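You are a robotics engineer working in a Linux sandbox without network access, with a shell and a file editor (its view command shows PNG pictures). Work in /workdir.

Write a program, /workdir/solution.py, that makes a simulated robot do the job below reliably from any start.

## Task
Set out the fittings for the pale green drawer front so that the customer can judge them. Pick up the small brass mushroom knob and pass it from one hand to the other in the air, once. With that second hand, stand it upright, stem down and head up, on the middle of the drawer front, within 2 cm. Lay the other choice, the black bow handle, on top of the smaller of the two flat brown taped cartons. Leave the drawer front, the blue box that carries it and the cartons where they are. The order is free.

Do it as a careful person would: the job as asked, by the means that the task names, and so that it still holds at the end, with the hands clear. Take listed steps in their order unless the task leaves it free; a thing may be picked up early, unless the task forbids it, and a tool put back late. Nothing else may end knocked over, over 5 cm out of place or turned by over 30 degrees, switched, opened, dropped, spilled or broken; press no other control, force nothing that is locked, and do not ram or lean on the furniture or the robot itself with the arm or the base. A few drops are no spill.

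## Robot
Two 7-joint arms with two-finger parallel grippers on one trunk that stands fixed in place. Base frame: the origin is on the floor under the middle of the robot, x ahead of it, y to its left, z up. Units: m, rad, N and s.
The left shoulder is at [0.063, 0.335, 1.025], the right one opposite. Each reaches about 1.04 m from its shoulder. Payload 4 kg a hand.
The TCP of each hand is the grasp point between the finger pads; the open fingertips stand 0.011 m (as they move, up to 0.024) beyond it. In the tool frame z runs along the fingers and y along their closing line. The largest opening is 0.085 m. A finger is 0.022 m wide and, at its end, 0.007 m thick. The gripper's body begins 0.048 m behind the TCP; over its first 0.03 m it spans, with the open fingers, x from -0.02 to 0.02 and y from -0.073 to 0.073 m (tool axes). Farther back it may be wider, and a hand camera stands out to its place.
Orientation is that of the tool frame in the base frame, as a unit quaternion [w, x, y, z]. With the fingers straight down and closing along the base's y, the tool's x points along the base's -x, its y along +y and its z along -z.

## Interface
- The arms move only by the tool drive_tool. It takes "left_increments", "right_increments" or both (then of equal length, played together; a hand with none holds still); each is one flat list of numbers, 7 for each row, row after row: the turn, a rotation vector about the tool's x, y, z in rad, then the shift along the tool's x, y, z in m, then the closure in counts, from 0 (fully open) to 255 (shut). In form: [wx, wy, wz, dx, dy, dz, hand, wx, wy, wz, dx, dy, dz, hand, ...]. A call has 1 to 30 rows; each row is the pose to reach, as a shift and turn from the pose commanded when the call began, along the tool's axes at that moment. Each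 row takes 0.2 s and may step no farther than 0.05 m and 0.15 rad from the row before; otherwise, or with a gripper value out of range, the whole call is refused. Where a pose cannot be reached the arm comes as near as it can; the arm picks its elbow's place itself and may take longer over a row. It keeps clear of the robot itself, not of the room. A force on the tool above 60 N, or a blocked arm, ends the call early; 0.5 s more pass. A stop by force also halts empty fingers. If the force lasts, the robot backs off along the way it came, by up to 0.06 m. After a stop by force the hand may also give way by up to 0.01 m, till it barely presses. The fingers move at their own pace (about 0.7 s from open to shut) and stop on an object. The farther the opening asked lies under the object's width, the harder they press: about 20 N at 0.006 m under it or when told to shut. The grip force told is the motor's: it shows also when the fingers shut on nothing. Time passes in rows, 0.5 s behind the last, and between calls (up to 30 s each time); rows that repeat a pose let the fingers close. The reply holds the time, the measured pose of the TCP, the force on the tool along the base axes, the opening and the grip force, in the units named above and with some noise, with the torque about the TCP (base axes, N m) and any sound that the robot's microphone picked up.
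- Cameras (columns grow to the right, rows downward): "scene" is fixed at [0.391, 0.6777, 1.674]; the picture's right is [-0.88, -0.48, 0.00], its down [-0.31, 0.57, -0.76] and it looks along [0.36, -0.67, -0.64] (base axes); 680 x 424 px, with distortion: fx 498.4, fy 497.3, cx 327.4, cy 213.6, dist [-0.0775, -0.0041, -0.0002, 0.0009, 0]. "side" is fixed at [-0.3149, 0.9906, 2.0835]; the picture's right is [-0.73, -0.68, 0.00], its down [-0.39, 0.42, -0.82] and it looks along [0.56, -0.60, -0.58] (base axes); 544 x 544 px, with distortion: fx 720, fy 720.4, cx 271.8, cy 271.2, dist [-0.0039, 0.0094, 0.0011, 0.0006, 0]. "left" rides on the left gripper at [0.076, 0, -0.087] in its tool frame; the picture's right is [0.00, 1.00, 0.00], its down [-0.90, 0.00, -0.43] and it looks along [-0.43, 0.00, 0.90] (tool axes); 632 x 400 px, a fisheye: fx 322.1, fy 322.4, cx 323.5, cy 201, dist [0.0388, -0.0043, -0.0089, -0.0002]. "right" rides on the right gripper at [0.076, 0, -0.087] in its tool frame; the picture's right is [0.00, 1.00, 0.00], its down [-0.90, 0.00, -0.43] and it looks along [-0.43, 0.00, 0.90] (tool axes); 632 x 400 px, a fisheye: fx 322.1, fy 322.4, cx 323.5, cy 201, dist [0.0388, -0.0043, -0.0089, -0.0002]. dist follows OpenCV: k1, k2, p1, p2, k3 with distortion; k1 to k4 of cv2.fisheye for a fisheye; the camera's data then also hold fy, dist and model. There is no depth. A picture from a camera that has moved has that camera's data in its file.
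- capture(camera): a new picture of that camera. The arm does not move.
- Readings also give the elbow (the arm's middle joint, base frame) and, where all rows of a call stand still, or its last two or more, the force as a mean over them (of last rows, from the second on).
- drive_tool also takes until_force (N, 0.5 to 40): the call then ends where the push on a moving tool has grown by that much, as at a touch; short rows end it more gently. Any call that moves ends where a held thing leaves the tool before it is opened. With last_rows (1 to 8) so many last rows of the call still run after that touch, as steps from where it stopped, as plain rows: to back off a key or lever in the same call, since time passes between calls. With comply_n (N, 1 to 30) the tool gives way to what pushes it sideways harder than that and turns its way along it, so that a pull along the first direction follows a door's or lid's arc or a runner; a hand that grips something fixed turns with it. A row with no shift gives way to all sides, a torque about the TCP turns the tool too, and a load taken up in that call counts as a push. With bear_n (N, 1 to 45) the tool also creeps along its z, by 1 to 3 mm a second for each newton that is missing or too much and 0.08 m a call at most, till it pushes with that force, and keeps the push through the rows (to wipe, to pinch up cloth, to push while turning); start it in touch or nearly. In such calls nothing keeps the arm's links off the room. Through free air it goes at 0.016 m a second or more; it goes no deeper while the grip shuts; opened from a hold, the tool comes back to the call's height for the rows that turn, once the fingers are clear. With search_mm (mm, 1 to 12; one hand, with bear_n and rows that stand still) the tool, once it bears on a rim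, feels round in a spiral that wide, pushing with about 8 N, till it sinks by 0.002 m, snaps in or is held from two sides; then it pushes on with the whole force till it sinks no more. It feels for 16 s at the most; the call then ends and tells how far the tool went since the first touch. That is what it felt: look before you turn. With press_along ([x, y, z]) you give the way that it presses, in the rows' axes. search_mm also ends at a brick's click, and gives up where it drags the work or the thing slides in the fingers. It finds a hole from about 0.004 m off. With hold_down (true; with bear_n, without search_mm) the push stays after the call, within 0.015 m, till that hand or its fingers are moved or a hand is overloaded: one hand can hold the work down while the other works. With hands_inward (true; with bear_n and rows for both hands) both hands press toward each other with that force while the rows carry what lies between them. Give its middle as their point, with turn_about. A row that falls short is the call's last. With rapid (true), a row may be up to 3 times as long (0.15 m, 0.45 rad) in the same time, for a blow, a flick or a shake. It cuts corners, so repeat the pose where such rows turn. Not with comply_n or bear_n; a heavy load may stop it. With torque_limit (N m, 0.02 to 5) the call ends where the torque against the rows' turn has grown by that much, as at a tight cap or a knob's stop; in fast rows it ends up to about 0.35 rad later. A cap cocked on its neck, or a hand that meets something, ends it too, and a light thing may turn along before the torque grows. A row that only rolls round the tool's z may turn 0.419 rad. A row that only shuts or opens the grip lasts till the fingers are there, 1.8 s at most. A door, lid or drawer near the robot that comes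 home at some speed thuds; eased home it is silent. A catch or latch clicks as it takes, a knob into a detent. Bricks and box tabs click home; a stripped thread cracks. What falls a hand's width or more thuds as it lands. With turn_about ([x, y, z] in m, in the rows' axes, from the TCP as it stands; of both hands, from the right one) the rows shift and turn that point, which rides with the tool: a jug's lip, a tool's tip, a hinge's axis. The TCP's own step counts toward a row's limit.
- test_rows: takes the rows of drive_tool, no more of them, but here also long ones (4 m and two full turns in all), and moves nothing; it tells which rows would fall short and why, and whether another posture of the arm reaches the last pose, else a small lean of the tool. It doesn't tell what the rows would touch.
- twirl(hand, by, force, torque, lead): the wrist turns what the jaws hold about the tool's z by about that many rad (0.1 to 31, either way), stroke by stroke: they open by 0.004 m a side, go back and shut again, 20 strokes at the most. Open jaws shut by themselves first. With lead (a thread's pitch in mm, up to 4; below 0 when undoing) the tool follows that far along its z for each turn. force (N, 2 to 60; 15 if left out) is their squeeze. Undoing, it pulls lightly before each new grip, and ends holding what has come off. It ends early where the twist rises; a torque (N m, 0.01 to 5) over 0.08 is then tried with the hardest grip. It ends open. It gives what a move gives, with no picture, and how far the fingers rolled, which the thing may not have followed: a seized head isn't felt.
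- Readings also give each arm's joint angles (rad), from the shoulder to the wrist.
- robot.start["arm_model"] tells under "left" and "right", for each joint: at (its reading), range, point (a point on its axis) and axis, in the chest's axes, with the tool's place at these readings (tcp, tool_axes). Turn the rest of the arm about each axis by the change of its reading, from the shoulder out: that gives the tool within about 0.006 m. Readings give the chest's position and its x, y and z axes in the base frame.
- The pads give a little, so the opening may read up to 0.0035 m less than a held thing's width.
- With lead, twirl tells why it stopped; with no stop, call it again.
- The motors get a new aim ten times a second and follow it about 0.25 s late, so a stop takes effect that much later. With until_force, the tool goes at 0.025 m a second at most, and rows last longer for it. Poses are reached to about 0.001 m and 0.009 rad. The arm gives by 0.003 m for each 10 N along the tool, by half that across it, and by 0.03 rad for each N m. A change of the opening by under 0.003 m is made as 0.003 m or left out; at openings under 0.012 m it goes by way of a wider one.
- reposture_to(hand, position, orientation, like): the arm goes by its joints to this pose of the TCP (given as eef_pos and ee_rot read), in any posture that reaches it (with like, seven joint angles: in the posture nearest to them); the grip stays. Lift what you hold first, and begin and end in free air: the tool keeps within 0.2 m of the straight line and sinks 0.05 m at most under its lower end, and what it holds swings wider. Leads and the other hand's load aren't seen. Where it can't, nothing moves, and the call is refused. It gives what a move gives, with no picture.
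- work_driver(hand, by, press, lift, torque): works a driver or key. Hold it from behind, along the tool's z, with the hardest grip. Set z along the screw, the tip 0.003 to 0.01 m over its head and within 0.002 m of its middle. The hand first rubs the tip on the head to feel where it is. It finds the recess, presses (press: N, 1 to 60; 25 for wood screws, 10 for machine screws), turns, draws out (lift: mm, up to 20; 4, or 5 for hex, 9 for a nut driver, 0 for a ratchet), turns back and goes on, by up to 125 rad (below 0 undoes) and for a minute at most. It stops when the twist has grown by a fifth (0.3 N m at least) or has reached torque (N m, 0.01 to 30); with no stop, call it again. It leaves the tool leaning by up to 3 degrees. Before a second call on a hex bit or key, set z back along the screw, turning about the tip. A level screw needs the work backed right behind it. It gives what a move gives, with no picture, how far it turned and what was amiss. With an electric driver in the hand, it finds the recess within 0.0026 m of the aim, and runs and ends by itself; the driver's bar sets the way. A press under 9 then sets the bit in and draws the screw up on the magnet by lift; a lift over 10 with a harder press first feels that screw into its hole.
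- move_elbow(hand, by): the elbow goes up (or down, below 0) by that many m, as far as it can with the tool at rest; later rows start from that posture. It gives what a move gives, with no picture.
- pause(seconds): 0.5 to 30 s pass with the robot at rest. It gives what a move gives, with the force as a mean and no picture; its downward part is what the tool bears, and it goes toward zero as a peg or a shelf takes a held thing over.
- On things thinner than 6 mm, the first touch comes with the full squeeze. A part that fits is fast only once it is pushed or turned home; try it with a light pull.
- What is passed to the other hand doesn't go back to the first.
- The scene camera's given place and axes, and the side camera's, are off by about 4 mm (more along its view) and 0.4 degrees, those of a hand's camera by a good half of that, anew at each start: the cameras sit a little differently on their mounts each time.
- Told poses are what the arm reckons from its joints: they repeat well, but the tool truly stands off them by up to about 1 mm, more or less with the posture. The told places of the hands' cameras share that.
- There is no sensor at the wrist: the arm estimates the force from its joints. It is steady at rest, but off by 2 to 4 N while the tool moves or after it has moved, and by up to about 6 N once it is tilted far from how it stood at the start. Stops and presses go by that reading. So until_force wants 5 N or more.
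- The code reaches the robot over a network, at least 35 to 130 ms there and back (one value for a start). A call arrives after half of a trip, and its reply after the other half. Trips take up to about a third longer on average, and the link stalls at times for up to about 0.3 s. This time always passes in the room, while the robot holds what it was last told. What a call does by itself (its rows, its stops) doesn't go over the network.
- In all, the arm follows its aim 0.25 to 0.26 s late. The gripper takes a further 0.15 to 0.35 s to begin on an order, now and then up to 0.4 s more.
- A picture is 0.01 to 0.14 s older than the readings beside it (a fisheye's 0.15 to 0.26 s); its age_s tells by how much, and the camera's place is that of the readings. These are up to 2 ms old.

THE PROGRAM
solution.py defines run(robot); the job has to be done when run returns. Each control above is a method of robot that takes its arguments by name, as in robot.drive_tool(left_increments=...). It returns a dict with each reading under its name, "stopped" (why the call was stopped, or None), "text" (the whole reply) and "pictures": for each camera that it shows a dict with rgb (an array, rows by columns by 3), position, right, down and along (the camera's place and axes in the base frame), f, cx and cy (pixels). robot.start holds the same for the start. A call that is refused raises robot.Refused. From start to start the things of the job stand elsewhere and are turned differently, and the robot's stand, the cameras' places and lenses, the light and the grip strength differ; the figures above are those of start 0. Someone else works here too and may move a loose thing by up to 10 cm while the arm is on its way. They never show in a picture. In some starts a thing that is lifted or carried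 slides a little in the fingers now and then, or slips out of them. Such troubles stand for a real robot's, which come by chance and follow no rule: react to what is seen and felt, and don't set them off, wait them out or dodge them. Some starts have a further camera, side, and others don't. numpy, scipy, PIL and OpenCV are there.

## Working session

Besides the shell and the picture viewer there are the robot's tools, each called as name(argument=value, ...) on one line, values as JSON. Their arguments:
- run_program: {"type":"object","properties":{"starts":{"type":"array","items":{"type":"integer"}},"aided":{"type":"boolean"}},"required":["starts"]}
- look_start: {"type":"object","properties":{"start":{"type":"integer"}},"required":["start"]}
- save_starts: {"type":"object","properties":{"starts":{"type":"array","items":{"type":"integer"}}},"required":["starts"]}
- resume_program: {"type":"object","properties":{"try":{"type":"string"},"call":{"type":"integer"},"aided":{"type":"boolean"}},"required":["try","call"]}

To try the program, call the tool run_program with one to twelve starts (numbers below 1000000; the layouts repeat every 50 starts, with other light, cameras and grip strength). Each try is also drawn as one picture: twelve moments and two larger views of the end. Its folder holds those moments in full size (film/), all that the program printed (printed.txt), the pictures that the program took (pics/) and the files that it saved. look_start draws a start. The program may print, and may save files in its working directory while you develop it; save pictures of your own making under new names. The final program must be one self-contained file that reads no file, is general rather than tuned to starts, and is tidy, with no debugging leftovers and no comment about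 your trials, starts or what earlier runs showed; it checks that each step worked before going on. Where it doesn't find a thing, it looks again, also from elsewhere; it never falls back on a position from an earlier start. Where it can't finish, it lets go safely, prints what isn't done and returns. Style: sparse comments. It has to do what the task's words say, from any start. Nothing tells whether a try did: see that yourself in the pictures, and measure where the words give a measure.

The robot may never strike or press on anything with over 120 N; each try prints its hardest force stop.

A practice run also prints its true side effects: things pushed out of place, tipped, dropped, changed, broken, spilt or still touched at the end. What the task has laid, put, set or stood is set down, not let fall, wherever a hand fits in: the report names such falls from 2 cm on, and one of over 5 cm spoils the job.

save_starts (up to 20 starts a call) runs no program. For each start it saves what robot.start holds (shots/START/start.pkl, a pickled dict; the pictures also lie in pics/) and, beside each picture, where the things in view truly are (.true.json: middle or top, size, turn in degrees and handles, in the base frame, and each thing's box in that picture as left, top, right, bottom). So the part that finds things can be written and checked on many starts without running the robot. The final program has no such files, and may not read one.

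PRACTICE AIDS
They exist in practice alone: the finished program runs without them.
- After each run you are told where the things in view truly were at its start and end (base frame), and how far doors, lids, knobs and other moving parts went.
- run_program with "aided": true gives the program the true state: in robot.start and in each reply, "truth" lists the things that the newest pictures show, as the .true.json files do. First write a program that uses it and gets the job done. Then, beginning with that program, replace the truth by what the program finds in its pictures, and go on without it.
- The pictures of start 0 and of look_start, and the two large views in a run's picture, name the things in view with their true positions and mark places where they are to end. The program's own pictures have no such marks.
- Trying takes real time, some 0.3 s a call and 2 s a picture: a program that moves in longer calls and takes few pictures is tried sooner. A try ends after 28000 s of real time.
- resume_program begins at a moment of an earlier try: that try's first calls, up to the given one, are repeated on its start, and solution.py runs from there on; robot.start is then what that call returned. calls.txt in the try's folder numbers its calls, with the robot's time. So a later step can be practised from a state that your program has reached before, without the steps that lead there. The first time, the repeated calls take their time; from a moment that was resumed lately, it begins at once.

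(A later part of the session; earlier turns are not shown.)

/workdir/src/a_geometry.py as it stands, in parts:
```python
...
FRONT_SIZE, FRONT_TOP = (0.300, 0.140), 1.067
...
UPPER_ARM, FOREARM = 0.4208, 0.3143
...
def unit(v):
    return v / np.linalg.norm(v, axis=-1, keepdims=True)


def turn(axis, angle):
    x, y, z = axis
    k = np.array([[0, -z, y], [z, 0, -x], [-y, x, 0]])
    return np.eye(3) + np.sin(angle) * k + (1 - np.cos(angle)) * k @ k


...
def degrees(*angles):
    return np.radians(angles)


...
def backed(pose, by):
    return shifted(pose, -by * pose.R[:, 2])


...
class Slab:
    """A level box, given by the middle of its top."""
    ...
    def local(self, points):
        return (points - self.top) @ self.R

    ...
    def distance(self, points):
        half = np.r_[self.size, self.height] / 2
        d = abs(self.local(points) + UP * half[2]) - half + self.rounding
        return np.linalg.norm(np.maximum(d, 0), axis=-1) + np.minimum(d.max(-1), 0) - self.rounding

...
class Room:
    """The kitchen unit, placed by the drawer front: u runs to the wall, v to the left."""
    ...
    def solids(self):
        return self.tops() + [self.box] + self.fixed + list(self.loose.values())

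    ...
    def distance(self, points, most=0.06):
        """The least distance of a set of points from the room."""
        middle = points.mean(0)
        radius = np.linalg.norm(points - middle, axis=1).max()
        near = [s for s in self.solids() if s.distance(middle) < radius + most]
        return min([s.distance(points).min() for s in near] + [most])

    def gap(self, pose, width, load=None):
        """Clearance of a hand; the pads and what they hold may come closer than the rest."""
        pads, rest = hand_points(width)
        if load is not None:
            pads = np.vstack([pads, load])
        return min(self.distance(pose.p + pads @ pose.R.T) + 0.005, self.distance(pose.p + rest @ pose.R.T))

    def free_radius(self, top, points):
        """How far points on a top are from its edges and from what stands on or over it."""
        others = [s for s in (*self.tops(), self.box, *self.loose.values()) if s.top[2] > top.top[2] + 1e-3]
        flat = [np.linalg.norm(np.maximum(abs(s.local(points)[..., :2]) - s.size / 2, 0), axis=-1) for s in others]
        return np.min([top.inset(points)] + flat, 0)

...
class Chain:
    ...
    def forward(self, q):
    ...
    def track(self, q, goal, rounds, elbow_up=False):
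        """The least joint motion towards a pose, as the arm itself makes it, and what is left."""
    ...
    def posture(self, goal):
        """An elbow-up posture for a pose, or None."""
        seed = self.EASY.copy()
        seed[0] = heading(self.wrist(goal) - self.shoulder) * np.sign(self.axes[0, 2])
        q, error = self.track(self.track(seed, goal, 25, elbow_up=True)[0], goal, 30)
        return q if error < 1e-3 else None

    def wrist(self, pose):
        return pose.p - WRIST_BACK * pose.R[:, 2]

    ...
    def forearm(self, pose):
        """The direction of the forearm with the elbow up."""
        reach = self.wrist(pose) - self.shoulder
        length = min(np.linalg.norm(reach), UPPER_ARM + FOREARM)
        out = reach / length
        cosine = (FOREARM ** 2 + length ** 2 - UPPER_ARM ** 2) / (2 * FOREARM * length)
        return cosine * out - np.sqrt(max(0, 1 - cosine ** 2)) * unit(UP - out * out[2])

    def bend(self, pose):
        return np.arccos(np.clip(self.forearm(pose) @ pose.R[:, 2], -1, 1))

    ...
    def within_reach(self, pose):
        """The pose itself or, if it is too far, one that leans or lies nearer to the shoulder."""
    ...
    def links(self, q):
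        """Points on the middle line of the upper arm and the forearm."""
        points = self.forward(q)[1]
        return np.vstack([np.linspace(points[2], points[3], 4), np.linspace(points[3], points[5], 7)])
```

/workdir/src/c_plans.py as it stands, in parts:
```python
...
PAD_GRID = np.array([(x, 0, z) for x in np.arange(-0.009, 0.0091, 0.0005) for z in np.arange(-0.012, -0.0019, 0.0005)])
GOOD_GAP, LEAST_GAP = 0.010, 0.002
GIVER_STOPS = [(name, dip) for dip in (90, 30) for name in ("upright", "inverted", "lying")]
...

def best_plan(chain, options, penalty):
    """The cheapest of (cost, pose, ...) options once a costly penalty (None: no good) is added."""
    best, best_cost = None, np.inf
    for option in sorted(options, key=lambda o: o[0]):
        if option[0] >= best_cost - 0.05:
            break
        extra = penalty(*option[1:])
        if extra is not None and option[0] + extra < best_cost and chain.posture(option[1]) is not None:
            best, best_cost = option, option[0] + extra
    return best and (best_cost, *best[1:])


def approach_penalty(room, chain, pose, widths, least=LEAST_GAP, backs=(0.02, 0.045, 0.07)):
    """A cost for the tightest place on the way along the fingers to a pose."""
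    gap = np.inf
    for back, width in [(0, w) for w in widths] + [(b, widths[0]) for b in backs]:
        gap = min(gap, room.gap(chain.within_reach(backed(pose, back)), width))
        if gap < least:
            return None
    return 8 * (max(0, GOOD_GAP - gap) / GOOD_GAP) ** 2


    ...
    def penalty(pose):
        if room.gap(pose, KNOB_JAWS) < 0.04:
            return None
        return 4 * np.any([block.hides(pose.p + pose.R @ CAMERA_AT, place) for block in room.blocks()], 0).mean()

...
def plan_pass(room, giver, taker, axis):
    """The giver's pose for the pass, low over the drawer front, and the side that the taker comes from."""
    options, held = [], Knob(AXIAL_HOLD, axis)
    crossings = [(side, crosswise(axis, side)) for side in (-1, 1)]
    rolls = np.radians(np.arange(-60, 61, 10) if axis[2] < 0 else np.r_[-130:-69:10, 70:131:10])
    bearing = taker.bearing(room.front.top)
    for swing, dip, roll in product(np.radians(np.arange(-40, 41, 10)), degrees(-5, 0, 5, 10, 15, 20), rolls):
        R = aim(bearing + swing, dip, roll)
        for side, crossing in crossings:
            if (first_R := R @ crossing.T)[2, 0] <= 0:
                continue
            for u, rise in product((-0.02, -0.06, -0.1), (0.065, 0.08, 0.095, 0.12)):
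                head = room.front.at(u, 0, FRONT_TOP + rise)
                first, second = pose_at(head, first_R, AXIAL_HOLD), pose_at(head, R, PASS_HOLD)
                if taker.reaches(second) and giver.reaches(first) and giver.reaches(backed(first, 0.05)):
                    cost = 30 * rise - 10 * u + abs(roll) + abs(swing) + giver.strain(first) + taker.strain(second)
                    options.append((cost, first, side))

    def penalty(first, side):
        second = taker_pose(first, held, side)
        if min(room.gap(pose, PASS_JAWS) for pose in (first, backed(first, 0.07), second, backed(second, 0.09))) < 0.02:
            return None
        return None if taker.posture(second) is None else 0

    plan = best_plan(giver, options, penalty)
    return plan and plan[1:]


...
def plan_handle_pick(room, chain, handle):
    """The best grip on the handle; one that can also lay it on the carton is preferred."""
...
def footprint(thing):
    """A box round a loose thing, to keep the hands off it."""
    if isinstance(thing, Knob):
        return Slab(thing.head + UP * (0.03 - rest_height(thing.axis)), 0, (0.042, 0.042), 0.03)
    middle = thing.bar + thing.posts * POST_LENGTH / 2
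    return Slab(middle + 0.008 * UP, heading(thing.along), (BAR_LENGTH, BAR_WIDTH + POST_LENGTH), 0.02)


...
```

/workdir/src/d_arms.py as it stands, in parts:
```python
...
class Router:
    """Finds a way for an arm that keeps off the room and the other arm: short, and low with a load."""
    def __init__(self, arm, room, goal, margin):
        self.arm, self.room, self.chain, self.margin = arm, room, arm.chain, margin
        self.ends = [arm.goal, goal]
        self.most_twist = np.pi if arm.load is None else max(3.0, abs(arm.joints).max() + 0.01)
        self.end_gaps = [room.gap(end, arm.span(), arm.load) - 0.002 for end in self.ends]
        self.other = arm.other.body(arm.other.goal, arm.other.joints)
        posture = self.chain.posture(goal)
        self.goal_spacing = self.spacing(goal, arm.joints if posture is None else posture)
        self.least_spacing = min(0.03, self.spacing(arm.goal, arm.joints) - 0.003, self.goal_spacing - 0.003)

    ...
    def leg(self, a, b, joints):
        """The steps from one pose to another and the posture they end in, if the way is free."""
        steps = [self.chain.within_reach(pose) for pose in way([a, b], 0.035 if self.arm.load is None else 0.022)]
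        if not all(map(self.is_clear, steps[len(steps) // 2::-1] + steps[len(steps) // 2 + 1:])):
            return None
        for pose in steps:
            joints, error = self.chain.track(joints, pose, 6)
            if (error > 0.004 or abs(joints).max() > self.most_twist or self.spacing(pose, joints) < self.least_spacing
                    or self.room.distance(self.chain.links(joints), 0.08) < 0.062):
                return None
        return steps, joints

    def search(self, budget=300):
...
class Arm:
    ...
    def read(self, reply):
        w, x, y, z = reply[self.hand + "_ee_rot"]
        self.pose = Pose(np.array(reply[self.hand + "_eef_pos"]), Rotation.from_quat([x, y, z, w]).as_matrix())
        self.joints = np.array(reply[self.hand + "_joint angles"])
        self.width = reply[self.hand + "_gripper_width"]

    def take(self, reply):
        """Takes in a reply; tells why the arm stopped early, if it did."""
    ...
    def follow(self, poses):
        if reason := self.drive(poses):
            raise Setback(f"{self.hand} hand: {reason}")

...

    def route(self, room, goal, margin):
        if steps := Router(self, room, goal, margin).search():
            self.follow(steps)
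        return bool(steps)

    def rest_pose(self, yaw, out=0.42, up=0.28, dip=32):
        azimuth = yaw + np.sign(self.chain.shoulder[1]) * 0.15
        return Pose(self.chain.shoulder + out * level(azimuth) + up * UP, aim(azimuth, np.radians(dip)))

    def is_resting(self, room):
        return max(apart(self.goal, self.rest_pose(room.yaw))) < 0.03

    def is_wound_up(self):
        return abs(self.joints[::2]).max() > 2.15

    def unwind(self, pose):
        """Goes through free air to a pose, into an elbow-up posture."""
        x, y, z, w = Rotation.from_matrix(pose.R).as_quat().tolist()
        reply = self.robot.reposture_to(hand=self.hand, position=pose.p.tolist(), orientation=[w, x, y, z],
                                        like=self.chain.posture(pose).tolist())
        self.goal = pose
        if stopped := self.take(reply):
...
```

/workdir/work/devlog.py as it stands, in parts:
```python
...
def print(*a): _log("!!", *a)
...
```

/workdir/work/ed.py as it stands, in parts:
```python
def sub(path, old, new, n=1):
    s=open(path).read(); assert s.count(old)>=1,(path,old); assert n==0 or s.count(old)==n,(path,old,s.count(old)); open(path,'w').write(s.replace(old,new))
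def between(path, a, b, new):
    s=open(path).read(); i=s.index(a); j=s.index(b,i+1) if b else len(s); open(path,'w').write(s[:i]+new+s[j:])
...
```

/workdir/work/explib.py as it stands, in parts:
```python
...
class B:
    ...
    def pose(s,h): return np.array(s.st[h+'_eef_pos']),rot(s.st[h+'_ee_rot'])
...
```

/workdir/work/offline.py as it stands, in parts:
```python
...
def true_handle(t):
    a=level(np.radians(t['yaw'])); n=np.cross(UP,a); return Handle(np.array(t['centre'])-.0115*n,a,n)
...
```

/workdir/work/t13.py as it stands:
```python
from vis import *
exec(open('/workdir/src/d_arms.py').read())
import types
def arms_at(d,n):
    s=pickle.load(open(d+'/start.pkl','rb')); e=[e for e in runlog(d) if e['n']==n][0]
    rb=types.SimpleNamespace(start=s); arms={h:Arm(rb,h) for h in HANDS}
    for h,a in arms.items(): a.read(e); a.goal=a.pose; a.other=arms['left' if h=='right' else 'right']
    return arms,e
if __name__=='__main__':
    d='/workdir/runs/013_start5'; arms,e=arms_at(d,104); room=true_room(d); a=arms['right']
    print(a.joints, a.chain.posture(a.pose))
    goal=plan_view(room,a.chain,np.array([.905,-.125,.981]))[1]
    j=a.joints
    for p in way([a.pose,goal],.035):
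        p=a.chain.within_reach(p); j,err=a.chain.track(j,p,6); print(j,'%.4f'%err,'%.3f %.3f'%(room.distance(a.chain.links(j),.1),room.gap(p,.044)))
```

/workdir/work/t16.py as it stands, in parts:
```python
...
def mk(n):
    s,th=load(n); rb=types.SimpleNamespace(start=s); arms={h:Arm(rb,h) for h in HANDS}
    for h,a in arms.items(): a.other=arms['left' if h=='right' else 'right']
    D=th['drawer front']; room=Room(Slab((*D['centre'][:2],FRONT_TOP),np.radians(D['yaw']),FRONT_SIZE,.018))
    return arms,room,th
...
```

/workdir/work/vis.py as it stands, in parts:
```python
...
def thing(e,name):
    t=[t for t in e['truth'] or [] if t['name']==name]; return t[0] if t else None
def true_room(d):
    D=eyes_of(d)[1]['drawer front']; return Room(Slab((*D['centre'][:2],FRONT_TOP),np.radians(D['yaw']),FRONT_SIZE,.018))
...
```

```bash
cd /workdir/work; cat > t30.py <<'E'
from t13 import *
d='/workdir/runs/017_start23'
arms,e=arms_at(d,31) if False else arms_at(d,23)
room=true_room(d); a=arms['right']
print(a.joints,a.pose.p,a.pose.R[:,2])
L=a.chain.links(a.joints); print(L); print(room.front.local(L))
for s in room.solids(): print(s.top,s.size,'%.3f'%s.distance(L).min())
print('gap',room.gap(a.pose,.042))
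print(a.chain.posture(a.pose), a.chain.links(a.chain.posture(a.pose)))
print([ (t['name'],t['centre'],t.get('size')) for t in e['truth']])
E
python3 t30.py; grep -n "^19 " ../runs/017_start23/dev.txt; cat ../runs/017_start23/printed.txt | cut -c1-300
```

```text
[-1.206  0.972 -1.182  2.005 -0.475 -0.33   1.4  ] [ 0.669 -0.467  0.954] [ 0.856  0.142 -0.497]
[[ 0.111 -0.496  1.143]
 [ 0.132 -0.549  1.185]
 [ 0.153 -0.602  1.226]
 [ 0.174 -0.655  1.267]
 [ 0.174 -0.655  1.267]
 [ 0.212 -0.631  1.24 ]
 [ 0.251 -0.607  1.214]
 [ 0.289 -0.583  1.187]
 [ 0.327 -0.559  1.161]
 [ 0.366 -0.535  1.135]
 [ 0.404 -0.512  1.108]]
[[-0.709 -0.826  0.076]
 [-0.688 -0.879  0.118]
 [-0.667 -0.932  0.159]
 [-0.646 -0.985  0.2  ]
 [-0.646 -0.985  0.2  ]
 [-0.608 -0.961  0.173]
 [-0.569 -0.937  0.147]
 [-0.531 -0.913  0.12 ]
 [-0.493 -0.889  0.094]
 [-0.454 -0.865  0.068]
 [-0.416 -0.842  0.041]]
[0.82  0.33  1.067] [0.3  0.14] 0.817
[0.858 0.347 0.975] [0.262 0.58 ] 0.667
[0.818 0.383 0.92 ] [0.31 0.66] 0.649
[ 0.71 -0.24  0.87] [0.62 0.72] 0.238
[0.72  0.405 0.768] [0.59 0.57] 0.718
[0.84  0.33  1.049] [0.138 0.21 ] 0.832
[0.39  0.405 0.87 ] [0.07 0.57] 0.675
[0.71 1.13 0.87] [0.62 0.88] 1.225
[1.26 0.33 2.5 ] [0.5 4. ] 0.606
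[ 0.82 -0.87  2.5 ] [4.  0.5] -0.035
[0.84 0.73 2.5 ] [0.4 1.9] 0.542
[ 0.91 -0.47  1.3 ] [0.23 0.33] 0.412
gap 0.05628067007796422
[-0.838  0.641 -0.497  2.017  0.825 -0.455 -0.189] [[ 0.135 -0.431  1.193]
 [ 0.164 -0.461  1.25 ]
 [ 0.193 -0.49   1.307]
 [ 0.222 -0.519  1.364]
 [ 0.222 -0.519  1.364]
 [ 0.252 -0.518  1.321]
 [ 0.283 -0.517  1.278]
 [ 0.313 -0.515  1.236]
 [ 0.344 -0.514  1.193]
 [ 0.374 -0.513  1.15 ]
 [ 0.404 -0.511  1.108]]
[('brass knob', [0.776, 0.51, 0.988], [0.031, 0.031, 0.026]), ('drawer front', [0.82, 0.33, 1.058], [0.3, 0.14, 0.018]), ('bow handle', [0.775, -0.466, 0.876], [0.15, 0.032, 0.012]), ('runner kit carton', [0.858, 0.347, 0.947], [0.58, 0.262, 0.055]), ('lunch box lid', [0.837, 0.33, 1.042], None), ('lunch box', [0.84, 0.33, 0.996], [0.21, 0.138, 0.043]), ('flat pack carton', [0.818, 0.383, 0.895], [0.66, 0.31, 0.05])]
28:19 t48 R route<go<pick 12 [0.67, -0.465, 0.953] q [-1.2, 1.0, -1.2, 2.0, -0.5, -0.3, 1.4] w41.6 F [-3.0, 0.5, -3.6] STOP stopped in row 12 (right hand): the arm was blocked; the commanded pose is now t  
['Setback: right hand: no free way', 'Setback: right hand: no free way', 'Setback: right hand: no free way', 'Setback: right hand: no free way', 'Setback: right hand: no free way', 'Setback: right hand: no free way', 'Setback: right hand: no free way', 'Setback: right hand: no free way', 'Setback: r
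```

```bash
cd /workdir/runs/017_start23; ls film; python3 -c "
from PIL import Image
a=Image.open('pics/000_side.png'); b=Image.open('pics/008_side.png') ; 
import glob
f=sorted(glob.glob('film/*'))
c=Image.open(f[3]); print(c.size)
im=Image.new('RGB',(544+c.size[0],544)); im.paste(b,(0,0)); im.paste(c,(544,0)); im.save('/tmp/m.png')"
```

```text
00_0s.png
01_16s.png
02_34s.png
03_48s.png
04_94s.png
05_113s.png
06_136s.png
07_166s.png
08_212s.png
09_243s.png
10_291s.png
11_331s.png
(640, 400)
```

View /tmp/m.png

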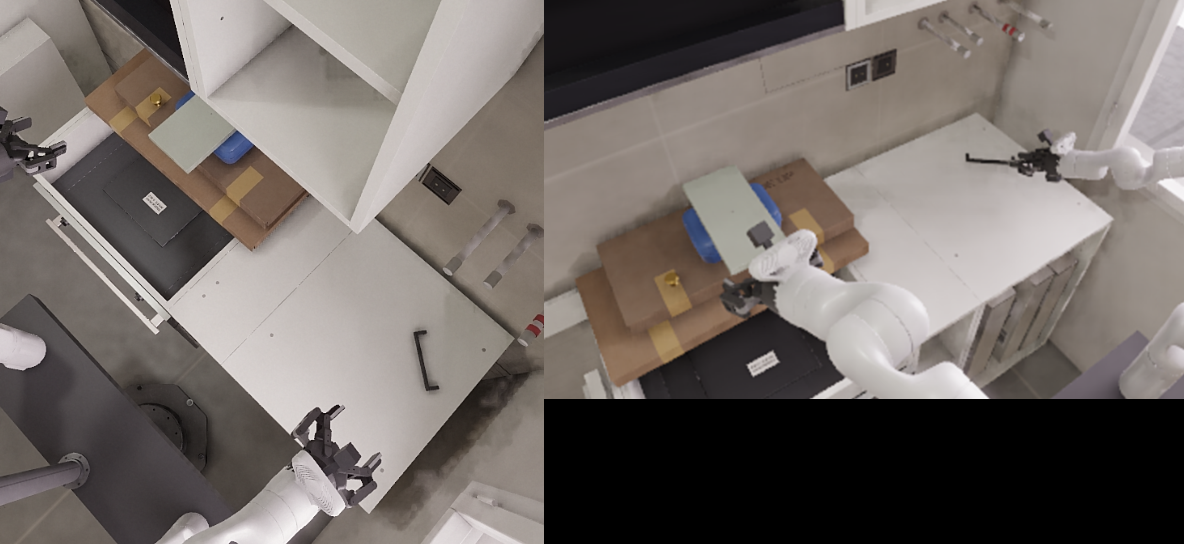

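```bash
cd /workdir/work; cat > t31.py <<'E'
from t13 import *
d='/workdir/runs/017_start23'
arms,e=arms_at(d,15)
room=true_room(d); a=arms['right']
h=true_handle(thing(e,'bow handle')); 
plan=plan_handle_pick(room,a.chain,h); print(plan[0],plan[1].p,plan[1].R[:,2],np.degrees(plan[2]))
room.loose['handle']=footprint(h)
near=a.chain.within_reach(backed(plan[1],.07))
print('ideal',a.chain.posture(near), room.distance(a.chain.links(a.chain.posture(near)),.2))
a.width=.0416
a.goal=a.rest_pose(room.yaw,.56,.2,50); a.joints=a.chain.posture(a.goal); print(a.joints)
st=Router(a,room,near,.03).search()
j=a.joints
for p in st:
    j,err=a.chain.track(j,p,6); print(p.p,p.R[:,2],j,'%.3f'%room.distance(a.chain.links(j),.2))
E
python3 t31.py; sed -n 1,40p ../runs/017_start23/dev.txt | cut -c1-200
```

```text
6.177872130843087 [ 0.757 -0.462  0.897] [ 0.596  0.241 -0.766] 50.0
ideal [-0.604  0.679 -0.268  1.477 -0.61   0.587  1.264] 0.06613288208774049
[-0.164  0.122 -0.001  1.387 -0.011  0.935  0.017]
[ 0.628 -0.425  1.194] [ 0.64  -0.058 -0.766] [-0.213  0.152 -0.006  1.449 -0.099  0.849  0.155] 0.200
[ 0.639 -0.431  1.164] [ 0.642 -0.02  -0.766] [-0.266  0.191 -0.022  1.498 -0.192  0.775  0.305] 0.195
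[ 0.65  -0.438  1.133] [ 0.643  0.018 -0.766] [-0.326  0.24  -0.051  1.534 -0.284  0.715  0.461] 0.176
[ 0.661 -0.445  1.103] [ 0.64   0.056 -0.766] [-0.389  0.298 -0.092  1.557 -0.369  0.666  0.616] 0.157
[ 0.672 -0.452  1.072] [ 0.636  0.094 -0.766] [-0.453  0.364 -0.143  1.566 -0.44   0.627  0.764] 0.139
[ 0.683 -0.459  1.042] [ 0.629  0.131 -0.766] [-0.514  0.437 -0.197  1.563 -0.493  0.598  0.899] 0.120
[ 0.694 -0.466  1.011] [ 0.62   0.169 -0.766] [-0.566  0.517 -0.25   1.547 -0.526  0.578  1.019] 0.102
[ 0.705 -0.472  0.981] [ 0.609  0.205 -0.766] [-0.609  0.601 -0.295  1.518 -0.541  0.568  1.124] 0.084
[ 0.716 -0.479  0.951] [ 0.596  0.241 -0.766] [-0.641  0.689 -0.332  1.476 -0.541  0.568  1.214] 0.066
[ 0.716 -0.479  0.951] [ 0.596  0.241 -0.766] [-0.641  0.689 -0.332  1.476 -0.541  0.568  1.214] 0.066
1 t7 L unwind<survey 0 [0.473, 0.397, 1.304] q [-0.2, -0.4, 0.0, 1.8, -0.0, 0.7, 0.0] w85.2 F [-2.3, 2.3, 3.4]   
2 t15 R unwind<survey 0 [0.479, -0.397, 1.305] q [-0.2, -0.4, -0.0, 1.8, -0.0, 0.7, 0.0] w85.2 F [-0.7, 2.0, -1.7]   
3 capture left look<views_in_place<find_front<survey 
4 capture right look<views_in_place<find_front<survey 
5 capture scene views_in_place<find_front<survey 
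6 capture side views_in_place<find_front<survey 
7 t19 L route<go<look_at 6 [0.611, 0.421, 1.224] q [-0.1, 0.1, 0.0, 1.4, -0.0, 0.9, 0.0] w85.2 F [-1.4, 1.0, 1.1]   
8 t20 L route<go<look_at 4 [0.609, 0.346, 1.231] q [-0.1, 0.0, -0.0, 1.6, -0.0, 0.7, 0.0] w85.2 F [-2.2, 1.9, 2.7]   
9 capture left look<look_at<survey 
   measured [0.3  0.14] moved [-0.3 -1.3] yaw 0.1 err [1.8 0.1]
   measured [0.262 0.58 ] moved [ 0.7 -0.5] yaw 1.0 err [ 2.5 -0.4]
   measured [0.31 0.66] moved [ 0.5 -2.1] yaw 1.5 
   spot_knob  at [0.778 0.51  0.988] tilt 0 az 0 | err [ 1.9 -0.2  0. ] | true [0.776, 0.51, 0.988] tilt 0 yaw -10.0 [[0.69 1.  ]]
10 capture left look<views_in_place<search_views<search 
   spot_handle  None | true [0.775, -0.466, 0.876] tilt 0 yaw -128.0 [[0.55 1.  ]]
11 capture right look<views_in_place<search_views<search 
   spot_handle  at [ 0.775 -0.466  0.876] yaw -128 | err [-0.2  0.5  0. ] | true [0.775, -0.466, 0.876] tilt 0 yaw -128.0 [[1.49 1.  ]]
12 t26 L route<rest<go 6 [0.472, 0.398, 1.305] q [-0.1, -0.4, 0.0, 1.8, -0.0, 0.7, 0.0] w85.2 F [-2.5, 0.7, 3.1]   cpu 1.7
13 t28 R route<go<look_at 6 [0.617, -0.418, 1.225] q [-0.2, 0.1, -0.0, 1.4, -0.0, 0.9, 0.0] w85.2 F [-0.7, 0.8, -1.2]   
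14 t31 R route<go<look_at 8 [0.649, -0.438, 0.991] q [-0.2, 0.4, 0.0, 1.8, -0.0, 0.3, 0.0] w85.2 F [-0.9, 0.1, -1.5]   
15 capture right look<look_at<search 
   spot_handle  at [ 0.774 -0.466  0.876] yaw -128 | err [-0.6  0.1  0. ] | true [0.775, -0.466, 0.876] tilt 0 yaw -128.0 [[1.42 1.  ]]
16 t34 R jaws<pick 1 [0.649, -0.438, 0.991] q [-0.2, 0.4, 0.0, 1.8, -0.0, 0.3, 0.0] w41.6 F [-1.0, 0.2, -1.4]   
   NO ROUTE right 0.03 spacing 0.693 t2.7
   NO ROUTE right 0.011 spacing 0.693 t2.4
17 t42 R route<rest<go 12 [0.478, -0.396, 1.305] q [-0.2, -0.4, -0.0, 1.8, -0.0, 0.7, 0.1] w41.6 F [-1.4, 0.3, -1.1]   cpu 5.3
18 t44 R route<go<pick 6 [0.617, -0.417, 1.225] q [-0.2, 0.1, -0.0, 1.4, -0.0, 0.9, 0.0] w41.6 F [-1.3, 0.0, -2.1]   
19 t48 R route<go<pick 12 [0.67, -0.465, 0.953] q [-1.2, 1.0, -1.2, 2.0, -0.5, -0.3, 1.4] w41.6 F [-3.0, 0.5, -3.6] STOP stopped in row 12 (right hand): the arm was blocked; the commanded pose is now 
!! Setback: right hand: stopped in row 12 (right hand): the arm was blocked; the commanded pose is now the measured one
   NO ROUTE right 0.03 spacing 0.608 t0.7
   NO ROUTE right 0.011 spacing 0.608 t0.7
   NO ROUTE right 0.03 spacing 0.531 t0.7
   NO ROUTE right 0.011 spacing 0.531 t0.6
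!! Setback: right hand: no free way
   NO ROUTE right 0.03 spacing 0.608 t0.7
   NO ROUTE right 0.011 spacing 0.608 t0.7
   NO ROUTE right 0.03 spacing 0.531 t0.6
   NO ROUTE right 0.011 spacing 0.531 t0.6
!! Setback: right hand: no free way
   NO ROUTE right 0.03 spacing 0.631 t0.7
```

```bash
cd /workdir/work; cat > t31.py <<'E'
from t13 import *
d='/workdir/runs/017_start23'
arms,e=arms_at(d,15); near=arms_at(d,23)[0]['right'].pose
room=Room(Slab((.8218,.3301,FRONT_TOP),.002,FRONT_SIZE,.018)); a=arms['right']
h=true_handle(thing(e,'bow handle')); 
plan=plan_handle_pick(room,a.chain,h); print(plan[0],plan[1].p,plan[1].R[:,2],np.degrees(plan[2]))
room.loose['handle']=footprint(h)
print(near)
print('ideal',a.chain.posture(near), room.distance(a.chain.links(a.chain.posture(near)),.2))
a.width=.0416
a.goal=a.rest_pose(room.yaw,.56,.2,50); a.joints=a.chain.posture(a.goal); print(a.joints)
st=Router(a,room,near,.03).search()
j=a.joints
for p in st:
    j,err=a.chain.track(j,p,6); print(p.p,p.R[:,2],j,'%.3f'%room.distance(a.chain.links(j),.2))
E
python3 t31.py
```

```text
6.222021051068744 [ 0.757 -0.462  0.897] [ 0.596  0.241 -0.766] 50.0
Pose(p=array([ 0.669, -0.467,  0.954]), R=array([[ 0.489,  0.168,  0.856],
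       [ 0.09 , -0.986,  0.142],
       [ 0.868,  0.008, -0.497]]))
ideal [-0.838  0.641 -0.497  2.017  0.825 -0.455 -0.189] 0.10186775532706643
[-0.162  0.122 -0.001  1.387 -0.011  0.935  0.017]
[ 0.626 -0.425  1.195] [ 0.684 -0.061 -0.727] [-0.223  0.117 -0.008  1.527 -0.127  0.749  0.177] 0.200
[ 0.635 -0.433  1.165] [ 0.728 -0.024 -0.685] [-0.303  0.131 -0.035  1.648 -0.307  0.582  0.411] 0.195
[ 0.643 -0.442  1.135] [ 0.767  0.015 -0.641] [-0.427  0.17  -0.117  1.748 -0.581  0.447  0.753] 0.174
[ 0.652 -0.45   1.105] [ 0.802  0.056 -0.595] [-0.624  0.238 -0.296  1.827 -0.94   0.348  1.206] 0.153
[ 0.661 -0.459  1.075] [ 0.831  0.098 -0.547] [-0.86   0.352 -0.553  1.882 -1.344  0.271  1.746] 0.132
[ 0.669 -0.467  1.045] [ 0.856  0.142 -0.497] [-0.983  0.489 -0.69   1.917 -1.794  0.271  2.349] 0.110
[ 0.669 -0.467  1.045] [ 0.856  0.142 -0.497] [-0.983  0.489 -0.69   1.917 -1.794  0.271  2.349] 0.110
[ 0.669 -0.467  1.015] [ 0.856  0.142 -0.497] [-0.913  0.526 -0.596  1.959 -2.03   0.333  2.603] 0.110
[ 0.669 -0.467  0.984] [ 0.856  0.142 -0.497] [-0.836  0.568 -0.49   1.994 -2.172  0.415  2.76 ] 0.110
[ 0.669 -0.467  0.954] [ 0.856  0.142 -0.497] [-0.778  0.621 -0.41   2.02  -2.271  0.494  2.878] 0.110
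[ 0.669 -0.467  0.954] [ 0.856  0.142 -0.497] [-0.778  0.621 -0.41   2.02  -2.271  0.494  2.878] 0.110
```

```bash
cd /workdir/work; cat ed.py; cat > e30.py <<'E'
from ed import *
sub(G,'''    def bend(self, pose):''','''    def elbow(self, pose, swivel=0.0):
        """The elbow's place for a pose: at its highest, or swung out from there."""
        reach = self.wrist(pose) - self.shoulder
        return self.shoulder + turn(unit(reach), swivel) @ (reach - FOREARM * self.forearm(pose))

    def bend(self, pose):''')
sub(G,'''    def free_radius(self, top, points):''','''    def arm_gap(self, chain, joints):
        """How far the middle line of an arm is from the room."""
        return self.distance(chain.links(joints), 0.3)

    def free_radius(self, top, points):''')
between(P,'def best_plan(','def approach_penalty','''def best_plan(room, chain, options, penalty):
    """The cheapest of (cost, pose, ...) options once a costly penalty (None: no good) is added."""
    best, best_cost = None, np.inf
    for cost, pose, *more in sorted(options, key=lambda option: option[0]):
        if cost >= best_cost - 0.05:
            break
        extra = penalty(pose, *more)
        if extra is not None and cost + extra < best_cost and (joints := chain.posture(pose)) is not None:
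            gap = room.arm_gap(chain, joints)
            cost += extra + 80 * max(0, 0.11 - gap)
            if gap > LEAST_ARM_GAP and cost < best_cost:
                best, best_cost = (pose, *more), cost
    return best and (best_cost, *best)


''')
import re
s=open(P).read()
s=s.replace('best_plan(chain,','best_plan(room, chain,').replace('best_plan(giver,','best_plan(room, giver,')
s=s.replace('GOOD_GAP, LEAST_GAP = 0.010, 0.002','GOOD_GAP, LEAST_GAP, LEAST_ARM_GAP = 0.010, 0.002, 0.062')
open(P,'w').write(s)
sub(A,'''        self.other = arm.other.body''','''        self.least_arm_gap = min(LEAST_ARM_GAP, room.arm_gap(self.chain, arm.joints) - 0.003)
        self.other = arm.other.body''')
sub(A,'self.room.distance(self.chain.links(joints), 0.08) < 0.062','self.room.arm_gap(self.chain, joints) < self.least_arm_gap')
between(A,'    def route(self','    def rest_pose','''    def route(self, room, goal, margin):
        """The arm picks its elbow's place itself, so where that could meet the room it goes in short stretches."""
        self.mind_elbow(room)
        steps = Router(self, room, goal, margin).search()
        if steps is None:
            return False
        while steps:
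            swing = np.array([self.chain.elbow(pose, swivel) for pose in steps for swivel in degrees(-80, -45, 45, 80)])
            n = len(steps) if room.distance(swing) > 0.055 else max(1, int((room.arm_gap(self.chain, self.joints) - 0.05) / 0.04))
            self.follow(steps[:n])
            self.mind_elbow(room)
            steps = steps[n:]
        return True

    def mind_elbow(self, room):
        """Raises an elbow that has swung out towards the room."""
        elbow, highest = self.chain.forward(self.joints)[1][3], self.chain.elbow(self.pose)
        if room.distance(elbow[None], 0.3) < min(0.12, room.distance(highest[None], 0.3) - 0.05):
            self.take(self.robot.move_elbow(hand=self.hand, by=float(highest[2] - elbow[2])))

''')
E
python3 e30.py; cat > t32.py <<'E'
from t16 import *
for n in range(50):
    arms,room,th=mk(n); a=arms['right']; h=true_handle(th['bow handle'])
    t=time.time(); plan=plan_handle_pick(room,a.chain,h)
    if plan is None: print(n,'none'); continue
    near=a.chain.within_reach(backed(plan[1],.07)); j=a.chain.posture(near)
    sw=np.array([a.chain.elbow(near,s) for s in degrees(-80,-45,45,80)])
    print(n,room.front.top[:2],h.bar[:2],'cost %.1f dip %.0f'%(plan[0],np.degrees(plan[2])),'gap %.3f %.3f swing %.3f'%(room.arm_gap(a.chain,a.chain.posture(plan[1])),room.arm_gap(a.chain,j),room.distance(sw,.3)),j[[2,4,5,6]],'el err',a.chain.forward(j)[1][3]-a.chain.elbow(near),'%.1fs'%(time.time()-t))
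E
OMP_NUM_THREADS=1 python3 t32.py
```

```text
def sub(path, old, new, n=1):
    s=open(path).read(); assert s.count(old)>=1,(path,old); assert n==0 or s.count(old)==n,(path,old,s.count(old)); open(path,'w').write(s.replace(old,new))
def between(path, a, b, new):
    s=open(path).read(); i=s.index(a); j=s.index(b,i+1) if b else len(s); open(path,'w').write(s[:i]+new+s[j:])
G,V,P,A,J=('/workdir/src/%s.py'%n for n in ('a_geometry','b_vision','c_plans','d_arms','e_job'))
0 [0.87 0.08] [ 0.529 -0.633] cost 1.8 dip 50 gap 0.274 0.300 swing 0.165 [ 0.628  0.162  0.021 -0.439] el err [ 0.025  0.052 -0.005] 0.6s
1 [0.77 0.28] [ 0.748 -0.497] cost 0.1 dip 45 gap 0.140 0.149 swing -0.032 [-0.593 -0.25   0.131  0.782] el err [-0.039 -0.092 -0.02 ] 0.6s
2 [0.82 0.13] [ 0.488 -0.238] cost 1.9 dip 55 gap 0.281 0.300 swing 0.300 [ 0.134  0.692  0.989 -2.03 ] el err [-0.009  0.009  0.   ] 0.8s
3 [0.82 0.13] [ 0.771 -0.472] cost -0.0 dip 45 gap 0.245 0.295 swing 0.230 [ 0.553  0.4    0.2   -0.946] el err [ 0.002  0.085 -0.014] 0.6s
4 [0.87 0.18] [ 0.652 -0.661] cost 0.2 dip 45 gap 0.233 0.260 swing 0.059 [ 0.169 -0.045 -0.053 -0.066] el err [ 0.007  0.018 -0.002] 0.5s
5 [0.87 0.08] [ 0.788 -0.587] cost 0.3 dip 45 gap 0.245 0.269 swing 0.274 [ 0.24   0.693  0.817 -1.465] el err [ 0.     0.033 -0.004] 0.5s
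6 [0.82 0.03] [ 0.582 -0.737] cost 1.5 dip 60 gap 0.102 0.084 swing 0.196 [-0.141 -0.435  1.276  1.58 ] el err [-0.021 -0.013 -0.006] 0.8s
7 [0.82 0.18] [ 0.638 -0.348] cost 1.3 dip 55 gap 0.281 0.300 swing 0.121 [-0.168 -0.255  0.212  0.419] el err [-0.003 -0.02  -0.002] 0.7s
8 [0.82 0.13] [ 0.574 -0.624] cost 0.5 dip 55 gap 0.281 0.300 swing 0.115 [ 0.073  0.11   0.213 -0.182] el err [ 0.001  0.004 -0.001] 0.8s
9 [0.82 0.13] [ 0.755 -0.514] cost 1.0 dip 45 gap 0.127 0.089 swing 0.136 [-0.184 -0.654  1.308  1.701] el err [-0.018 -0.022 -0.008] 0.6s
10 [0.82 0.08] [ 0.679 -0.481] cost 0.7 dip 55 gap 0.260 0.232 swing 0.171 [-0.178 -0.565  1.029  1.61 ] el err [-0.018 -0.026 -0.005] 0.7s
11 [0.82 0.23] [ 0.652 -0.495] cost 1.0 dip 50 gap 0.264 0.300 swing 0.069 [ 0.511  0.339  0.114 -0.689] el err [ 0.008  0.059 -0.006] 0.7s
12 [0.77 0.28] [ 0.828 -0.352] cost 4.1 dip 45 gap 0.201 0.213 swing 0.244 [ 0.152  0.641  1.577 -1.521] el err [-0.001  0.003 -0.005] 0.5s
13 [0.82 0.08] [ 0.687 -0.551] cost 1.7 dip 55 gap 0.208 0.225 swing 0.274 [ 0.128  0.479  1.751 -1.783] el err [ 0.     0.005 -0.007] 0.9s
14 [0.82 0.18] [ 0.542 -0.368] cost 3.2 dip 55 gap 0.283 0.300 swing 0.149 [ 0.149  0.84   0.223 -1.103] el err [-0.001  0.005 -0.   ] 0.7s
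15 [0.77 0.08] [ 0.694 -0.653] cost -0.2 dip 65 gap 0.197 0.199 swing 0.181 [-0.097 -0.27   0.943  0.846] el err [-0.012 -0.014 -0.004] 0.8s
16 [0.77 0.28] [ 0.514 -0.569] cost 2.7 dip 60 gap 0.143 0.152 swing -0.034 [-0.108 -0.422  0.375  0.71 ] el err [-0.008 -0.01  -0.001] 0.7s
17 [0.82 0.03] [ 0.659 -0.574] cost -0.3 dip 60 gap 0.296 0.300 swing 0.220 [-0.127 -0.319  0.554  0.699] el err [-0.012 -0.018 -0.003] 0.8s
18 [0.87 0.08] [ 0.627 -0.605] cost 0.3 dip 45 gap 0.245 0.295 swing 0.261 [ 0.279  0.941  0.691 -1.836] el err [ 0.001  0.04  -0.003] 0.6s
19 [0.82 0.08] [ 0.478 -0.605] cost 1.8 dip 60 gap 0.299 0.300 swing 0.172 [ 0.081  0.355  0.342 -0.571] el err [ 0.     0.002 -0.001] 0.5s
20 [0.82 0.18] [ 0.5   -0.606] cost 1.6 dip 45 gap 0.245 0.231 swing 0.197 [ 0.186  0.64   1.324 -2.139] el err [-0.     0.026 -0.003] 0.8s
21 [0.77 0.08] [ 0.587 -0.573] cost 1.2 dip 65 gap 0.178 0.183 swing 0.295 [ 0.133  0.36   1.306 -1.757] el err [ 0.001  0.015 -0.003] 0.9s
22 [0.82 0.18] [ 0.909 -0.355] cost 0.2 dip 45 gap 0.157 0.159 swing 0.171 [-0.246 -0.509  0.566  1.021] el err [-0.01  -0.04  -0.008] 0.5s
23 [0.82 0.33] [ 0.766 -0.459] cost 7.1 dip 30 gap 0.101 0.091 swing -0.103 [-0.452  0.824 -0.467 -0.179] el err [-0.042 -0.08  -0.016] 0.7s
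24 [0.82 0.03] [ 0.669 -0.622] cost 0.6 dip 55 gap 0.244 0.263 swing 0.299 [ 0.17   0.543  1.042 -1.513] el err [0.004 0.021 0.002] 0.8s
25 [0.82 0.13] [ 0.816 -0.331] cost -0.1 dip 45 gap 0.245 0.295 swing 0.257 [ 0.298  0.108  0.104 -0.364] el err [-0.004  0.043 -0.004] 0.6s
26 [0.82 0.03] [ 0.505 -0.327] cost 1.3 dip 60 gap 0.296 0.300 swing 0.224 [-0.134 -0.557  1.033  1.933] el err [-0.01  -0.018 -0.002] 0.9s
27 [0.77 0.08] [ 0.583 -0.434] cost 0.1 dip 65 gap 0.300 0.300 swing 0.226 [ 0.047  0.176  0.516 -0.372] el err [-0.001  0.002 -0.001] 0.5s
28 [0.82 0.13] [ 0.627 -0.606] cost 1.7 dip 45 gap 0.186 0.185 swing 0.259 [ 0.166  0.597  1.619 -1.93 ] el err [-0.     0.015 -0.004] 0.8s
29 [ 0.672 -0.488] [ 0.01  -0.881] cost 0.3 dip 95 gap 0.144 0.134 swing 0.206 [-0.041  0.11   1.34   1.2  ] el err [-0.01   0.001 -0.003] 1.3s
30 [0.82 0.13] [ 0.596 -0.694] cost -0.1 dip 50 gap 0.264 0.300 swing 0.119 [ 0.439  0.419  0.189 -0.812] el err [ 0.023  0.05  -0.006] 0.8s
31 [0.77 0.08] [ 0.705 -0.519] cost 1.5 dip 65 gap 0.178 0.196 swing 0.291 [ 0.099  0.344  1.763 -1.722] el err [ 0.001  0.002 -0.008] 0.9s
32 [0.82 0.18] [ 0.505 -0.483] cost 1.6 dip 50 gap 0.147 0.117 swing 0.050 [-0.171 -0.765  0.999  2.091] el err [-0.023 -0.017 -0.003] 0.8s
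33 [0.82 0.18] [ 0.559 -0.317] cost 1.2 dip 50 gap 0.264 0.300 swing 0.300 [ 0.168  0.806  0.938 -2.02 ] el err [-0.011  0.017 -0.001] 0.8s
34 [0.87 0.13] [ 0.755 -0.375] cost 1.2 dip 45 gap 0.159 0.193 swing 0.259 [ 0.173  0.637  1.454 -1.759] el err [-0.006  0.015 -0.002] 0.6s
35 [0.82 0.13] [ 0.493 -0.421] cost 3.0 dip 55 gap 0.284 0.300 swing 0.240 [ 0.078  0.972  0.596 -1.761] el err [-0.001  0.002 -0.   ] 0.8s
36 [0.82 0.13] [ 0.698 -0.423] cost -0.1 dip 50 gap 0.264 0.300 swing 0.199 [ 0.389  0.282  0.139 -0.583] el err [ 0.001  0.048 -0.004] 0.7s
37 [0.82 0.18] [ 0.786 -0.355] cost -0.0 dip 45 gap 0.245 0.295 swing 0.141 [-0.205 -0.015  0.029  0.171] el err [-0.004 -0.035 -0.004] 0.7s
38 [0.87 0.08] [ 0.545 -0.602] cost 1.0 dip 50 gap 0.242 0.237 swing 0.155 [-0.243 -0.965  0.598  1.79 ] el err [-0.029 -0.021 -0.004] 0.7s
39 [0.82 0.23] [ 0.585 -0.357] cost 1.8 dip 45 gap 0.135 0.085 swing 0.028 [-0.184 -0.582  1.449  2.149] el err [-0.019 -0.028 -0.006] 0.7s
40 [0.82 0.13] [ 0.528 -0.659] cost 1.8 dip 45 gap 0.190 0.154 swing 0.261 [ 0.174  0.577  1.556 -2.065] el err [ 0.002  0.02  -0.004] 1.1s
41 [0.82 0.08] [ 0.787 -0.505] cost -0.2 dip 55 gap 0.236 0.260 swing 0.263 [ 0.114  0.222  0.492 -0.47 ] el err [ 0.001  0.013 -0.002] 0.6s
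42 [0.82 0.18] [ 0.471 -0.347] cost 3.3 dip 45 gap 0.192 0.207 swing 0.267 [ 0.161  0.286  1.883 -2.564] el err [-0.006  0.018 -0.002] 1.0s
43 [0.82 0.13] [ 0.694 -0.433] cost 1.1 dip 45 gap 0.192 0.150 swing 0.120 [-0.202 -0.685  1.213  1.871] el err [-0.022 -0.029 -0.007] 0.7s
44 [0.82 0.13] [ 0.581 -0.388] cost 1.1 dip 45 gap 0.245 0.260 swing 0.288 [ 0.193  0.739  1.147 -2.109] el err [-0.012  0.025 -0.002] 0.7s
45 [0.82 0.13] [ 0.519 -0.453] cost 2.9 dip 55 gap 0.287 0.300 swing 0.145 [ 0.106  0.329  0.124 -0.402] el err [-0.     0.002 -0.   ] 0.6s
46 [0.87 0.13] [ 0.647 -0.423] cost 1.4 dip 45 gap 0.247 0.300 swing 0.119 [-0.659  0.263 -0.105  0.147] el err [-0.027 -0.085 -0.014] 0.6s
47 [0.82 0.18] [ 0.497 -0.473] cost 1.5 dip 45 gap 0.245 0.295 swing 0.275 [ 0.18   0.673  1.244 -2.243] el err [-0.007  0.024 -0.002] 0.8s
48 [0.77 0.28] [ 0.843 -0.401] cost 0.6 dip 45 gap 0.187 0.202 swing 0.251 [ 0.216  0.67   0.924 -1.457] el err [-0.007  0.027 -0.004] 0.5s
49 [0.82 0.18] [ 0.632 -0.432] cost 0.5 dip 50 gap 0.231 0.208 swing 0.054 [-0.242 -0.864  0.678  1.749] el err [-0.022 -0.032 -0.004] 0.7s
```

```bash
cd /workdir; work/build.sh dev; cat work/dig.sh work/build.sh
```

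```text
1776 solution.py
#!/bin/bash
# digest of runs: setbacks, stops, odd fits
for d in /workdir/runs/$1*; do echo "== $(basename $d) $(grep -o '^[0-9]* t[0-9]*' $d/dev.txt | tail -1)"; python3 - $d <<'P'
import sys,re
L=open(sys.argv[1]+'/dev.txt').read().split('\n'); n=''; out=[]
for l in L:
    m=re.match(r'(\d+) ',l)
    if m: n=m.group(1)
    if 'left the tool' in l and not l.startswith('!!'): out.append('%s slip %s %s %s'%(n,l.split()[2],l.split()[3][-22:],re.search(r'\[[^]]*\]',l).group(0)))
    elif l.startswith('!!') and 'left the tool' not in l and 'Done.' not in l: out.append(n+' '+l[3:90])
    elif 'NO ROUTE' in l and '0.011 ' in l: out.append(n+l[2:50])
    elif 'STOP' in l and 'changed by as much' not in l: out.append(n+' '+l[l.index('STOP'):][:70])
    elif (m:=re.search(r'\| err \[([^]]*)\]',l)) and max(abs(float(x)) for x in m.group(1).split())>3.5: out.append(n+' '+l.split()[0]+' err '+m.group(1))
    elif 'guess None' in l: out.append(n+' '+l.split()[0]+' guess None '+l[-14:])
print('; '.join(out)[:1500])
P
done
#!/bin/bash
cd /workdir
case $1 in
 truth) cat src/a_geometry.py src/c_plans.py src/d_arms.py src/e_job.py work/truth_eyes.py work/devlog.py > solution.py;;
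 dev) cat src/a_geometry.py src/b_vision.py src/c_plans.py src/d_arms.py src/e_job.py $2 work/devlog.py > solution.py;;
 *) cat src/a_geometry.py src/b_vision.py src/c_plans.py src/d_arms.py src/e_job.py > solution.py;;
esac
python3 -c "import ast;ast.parse(open('solution.py').read())" && wc -l solution.py
```

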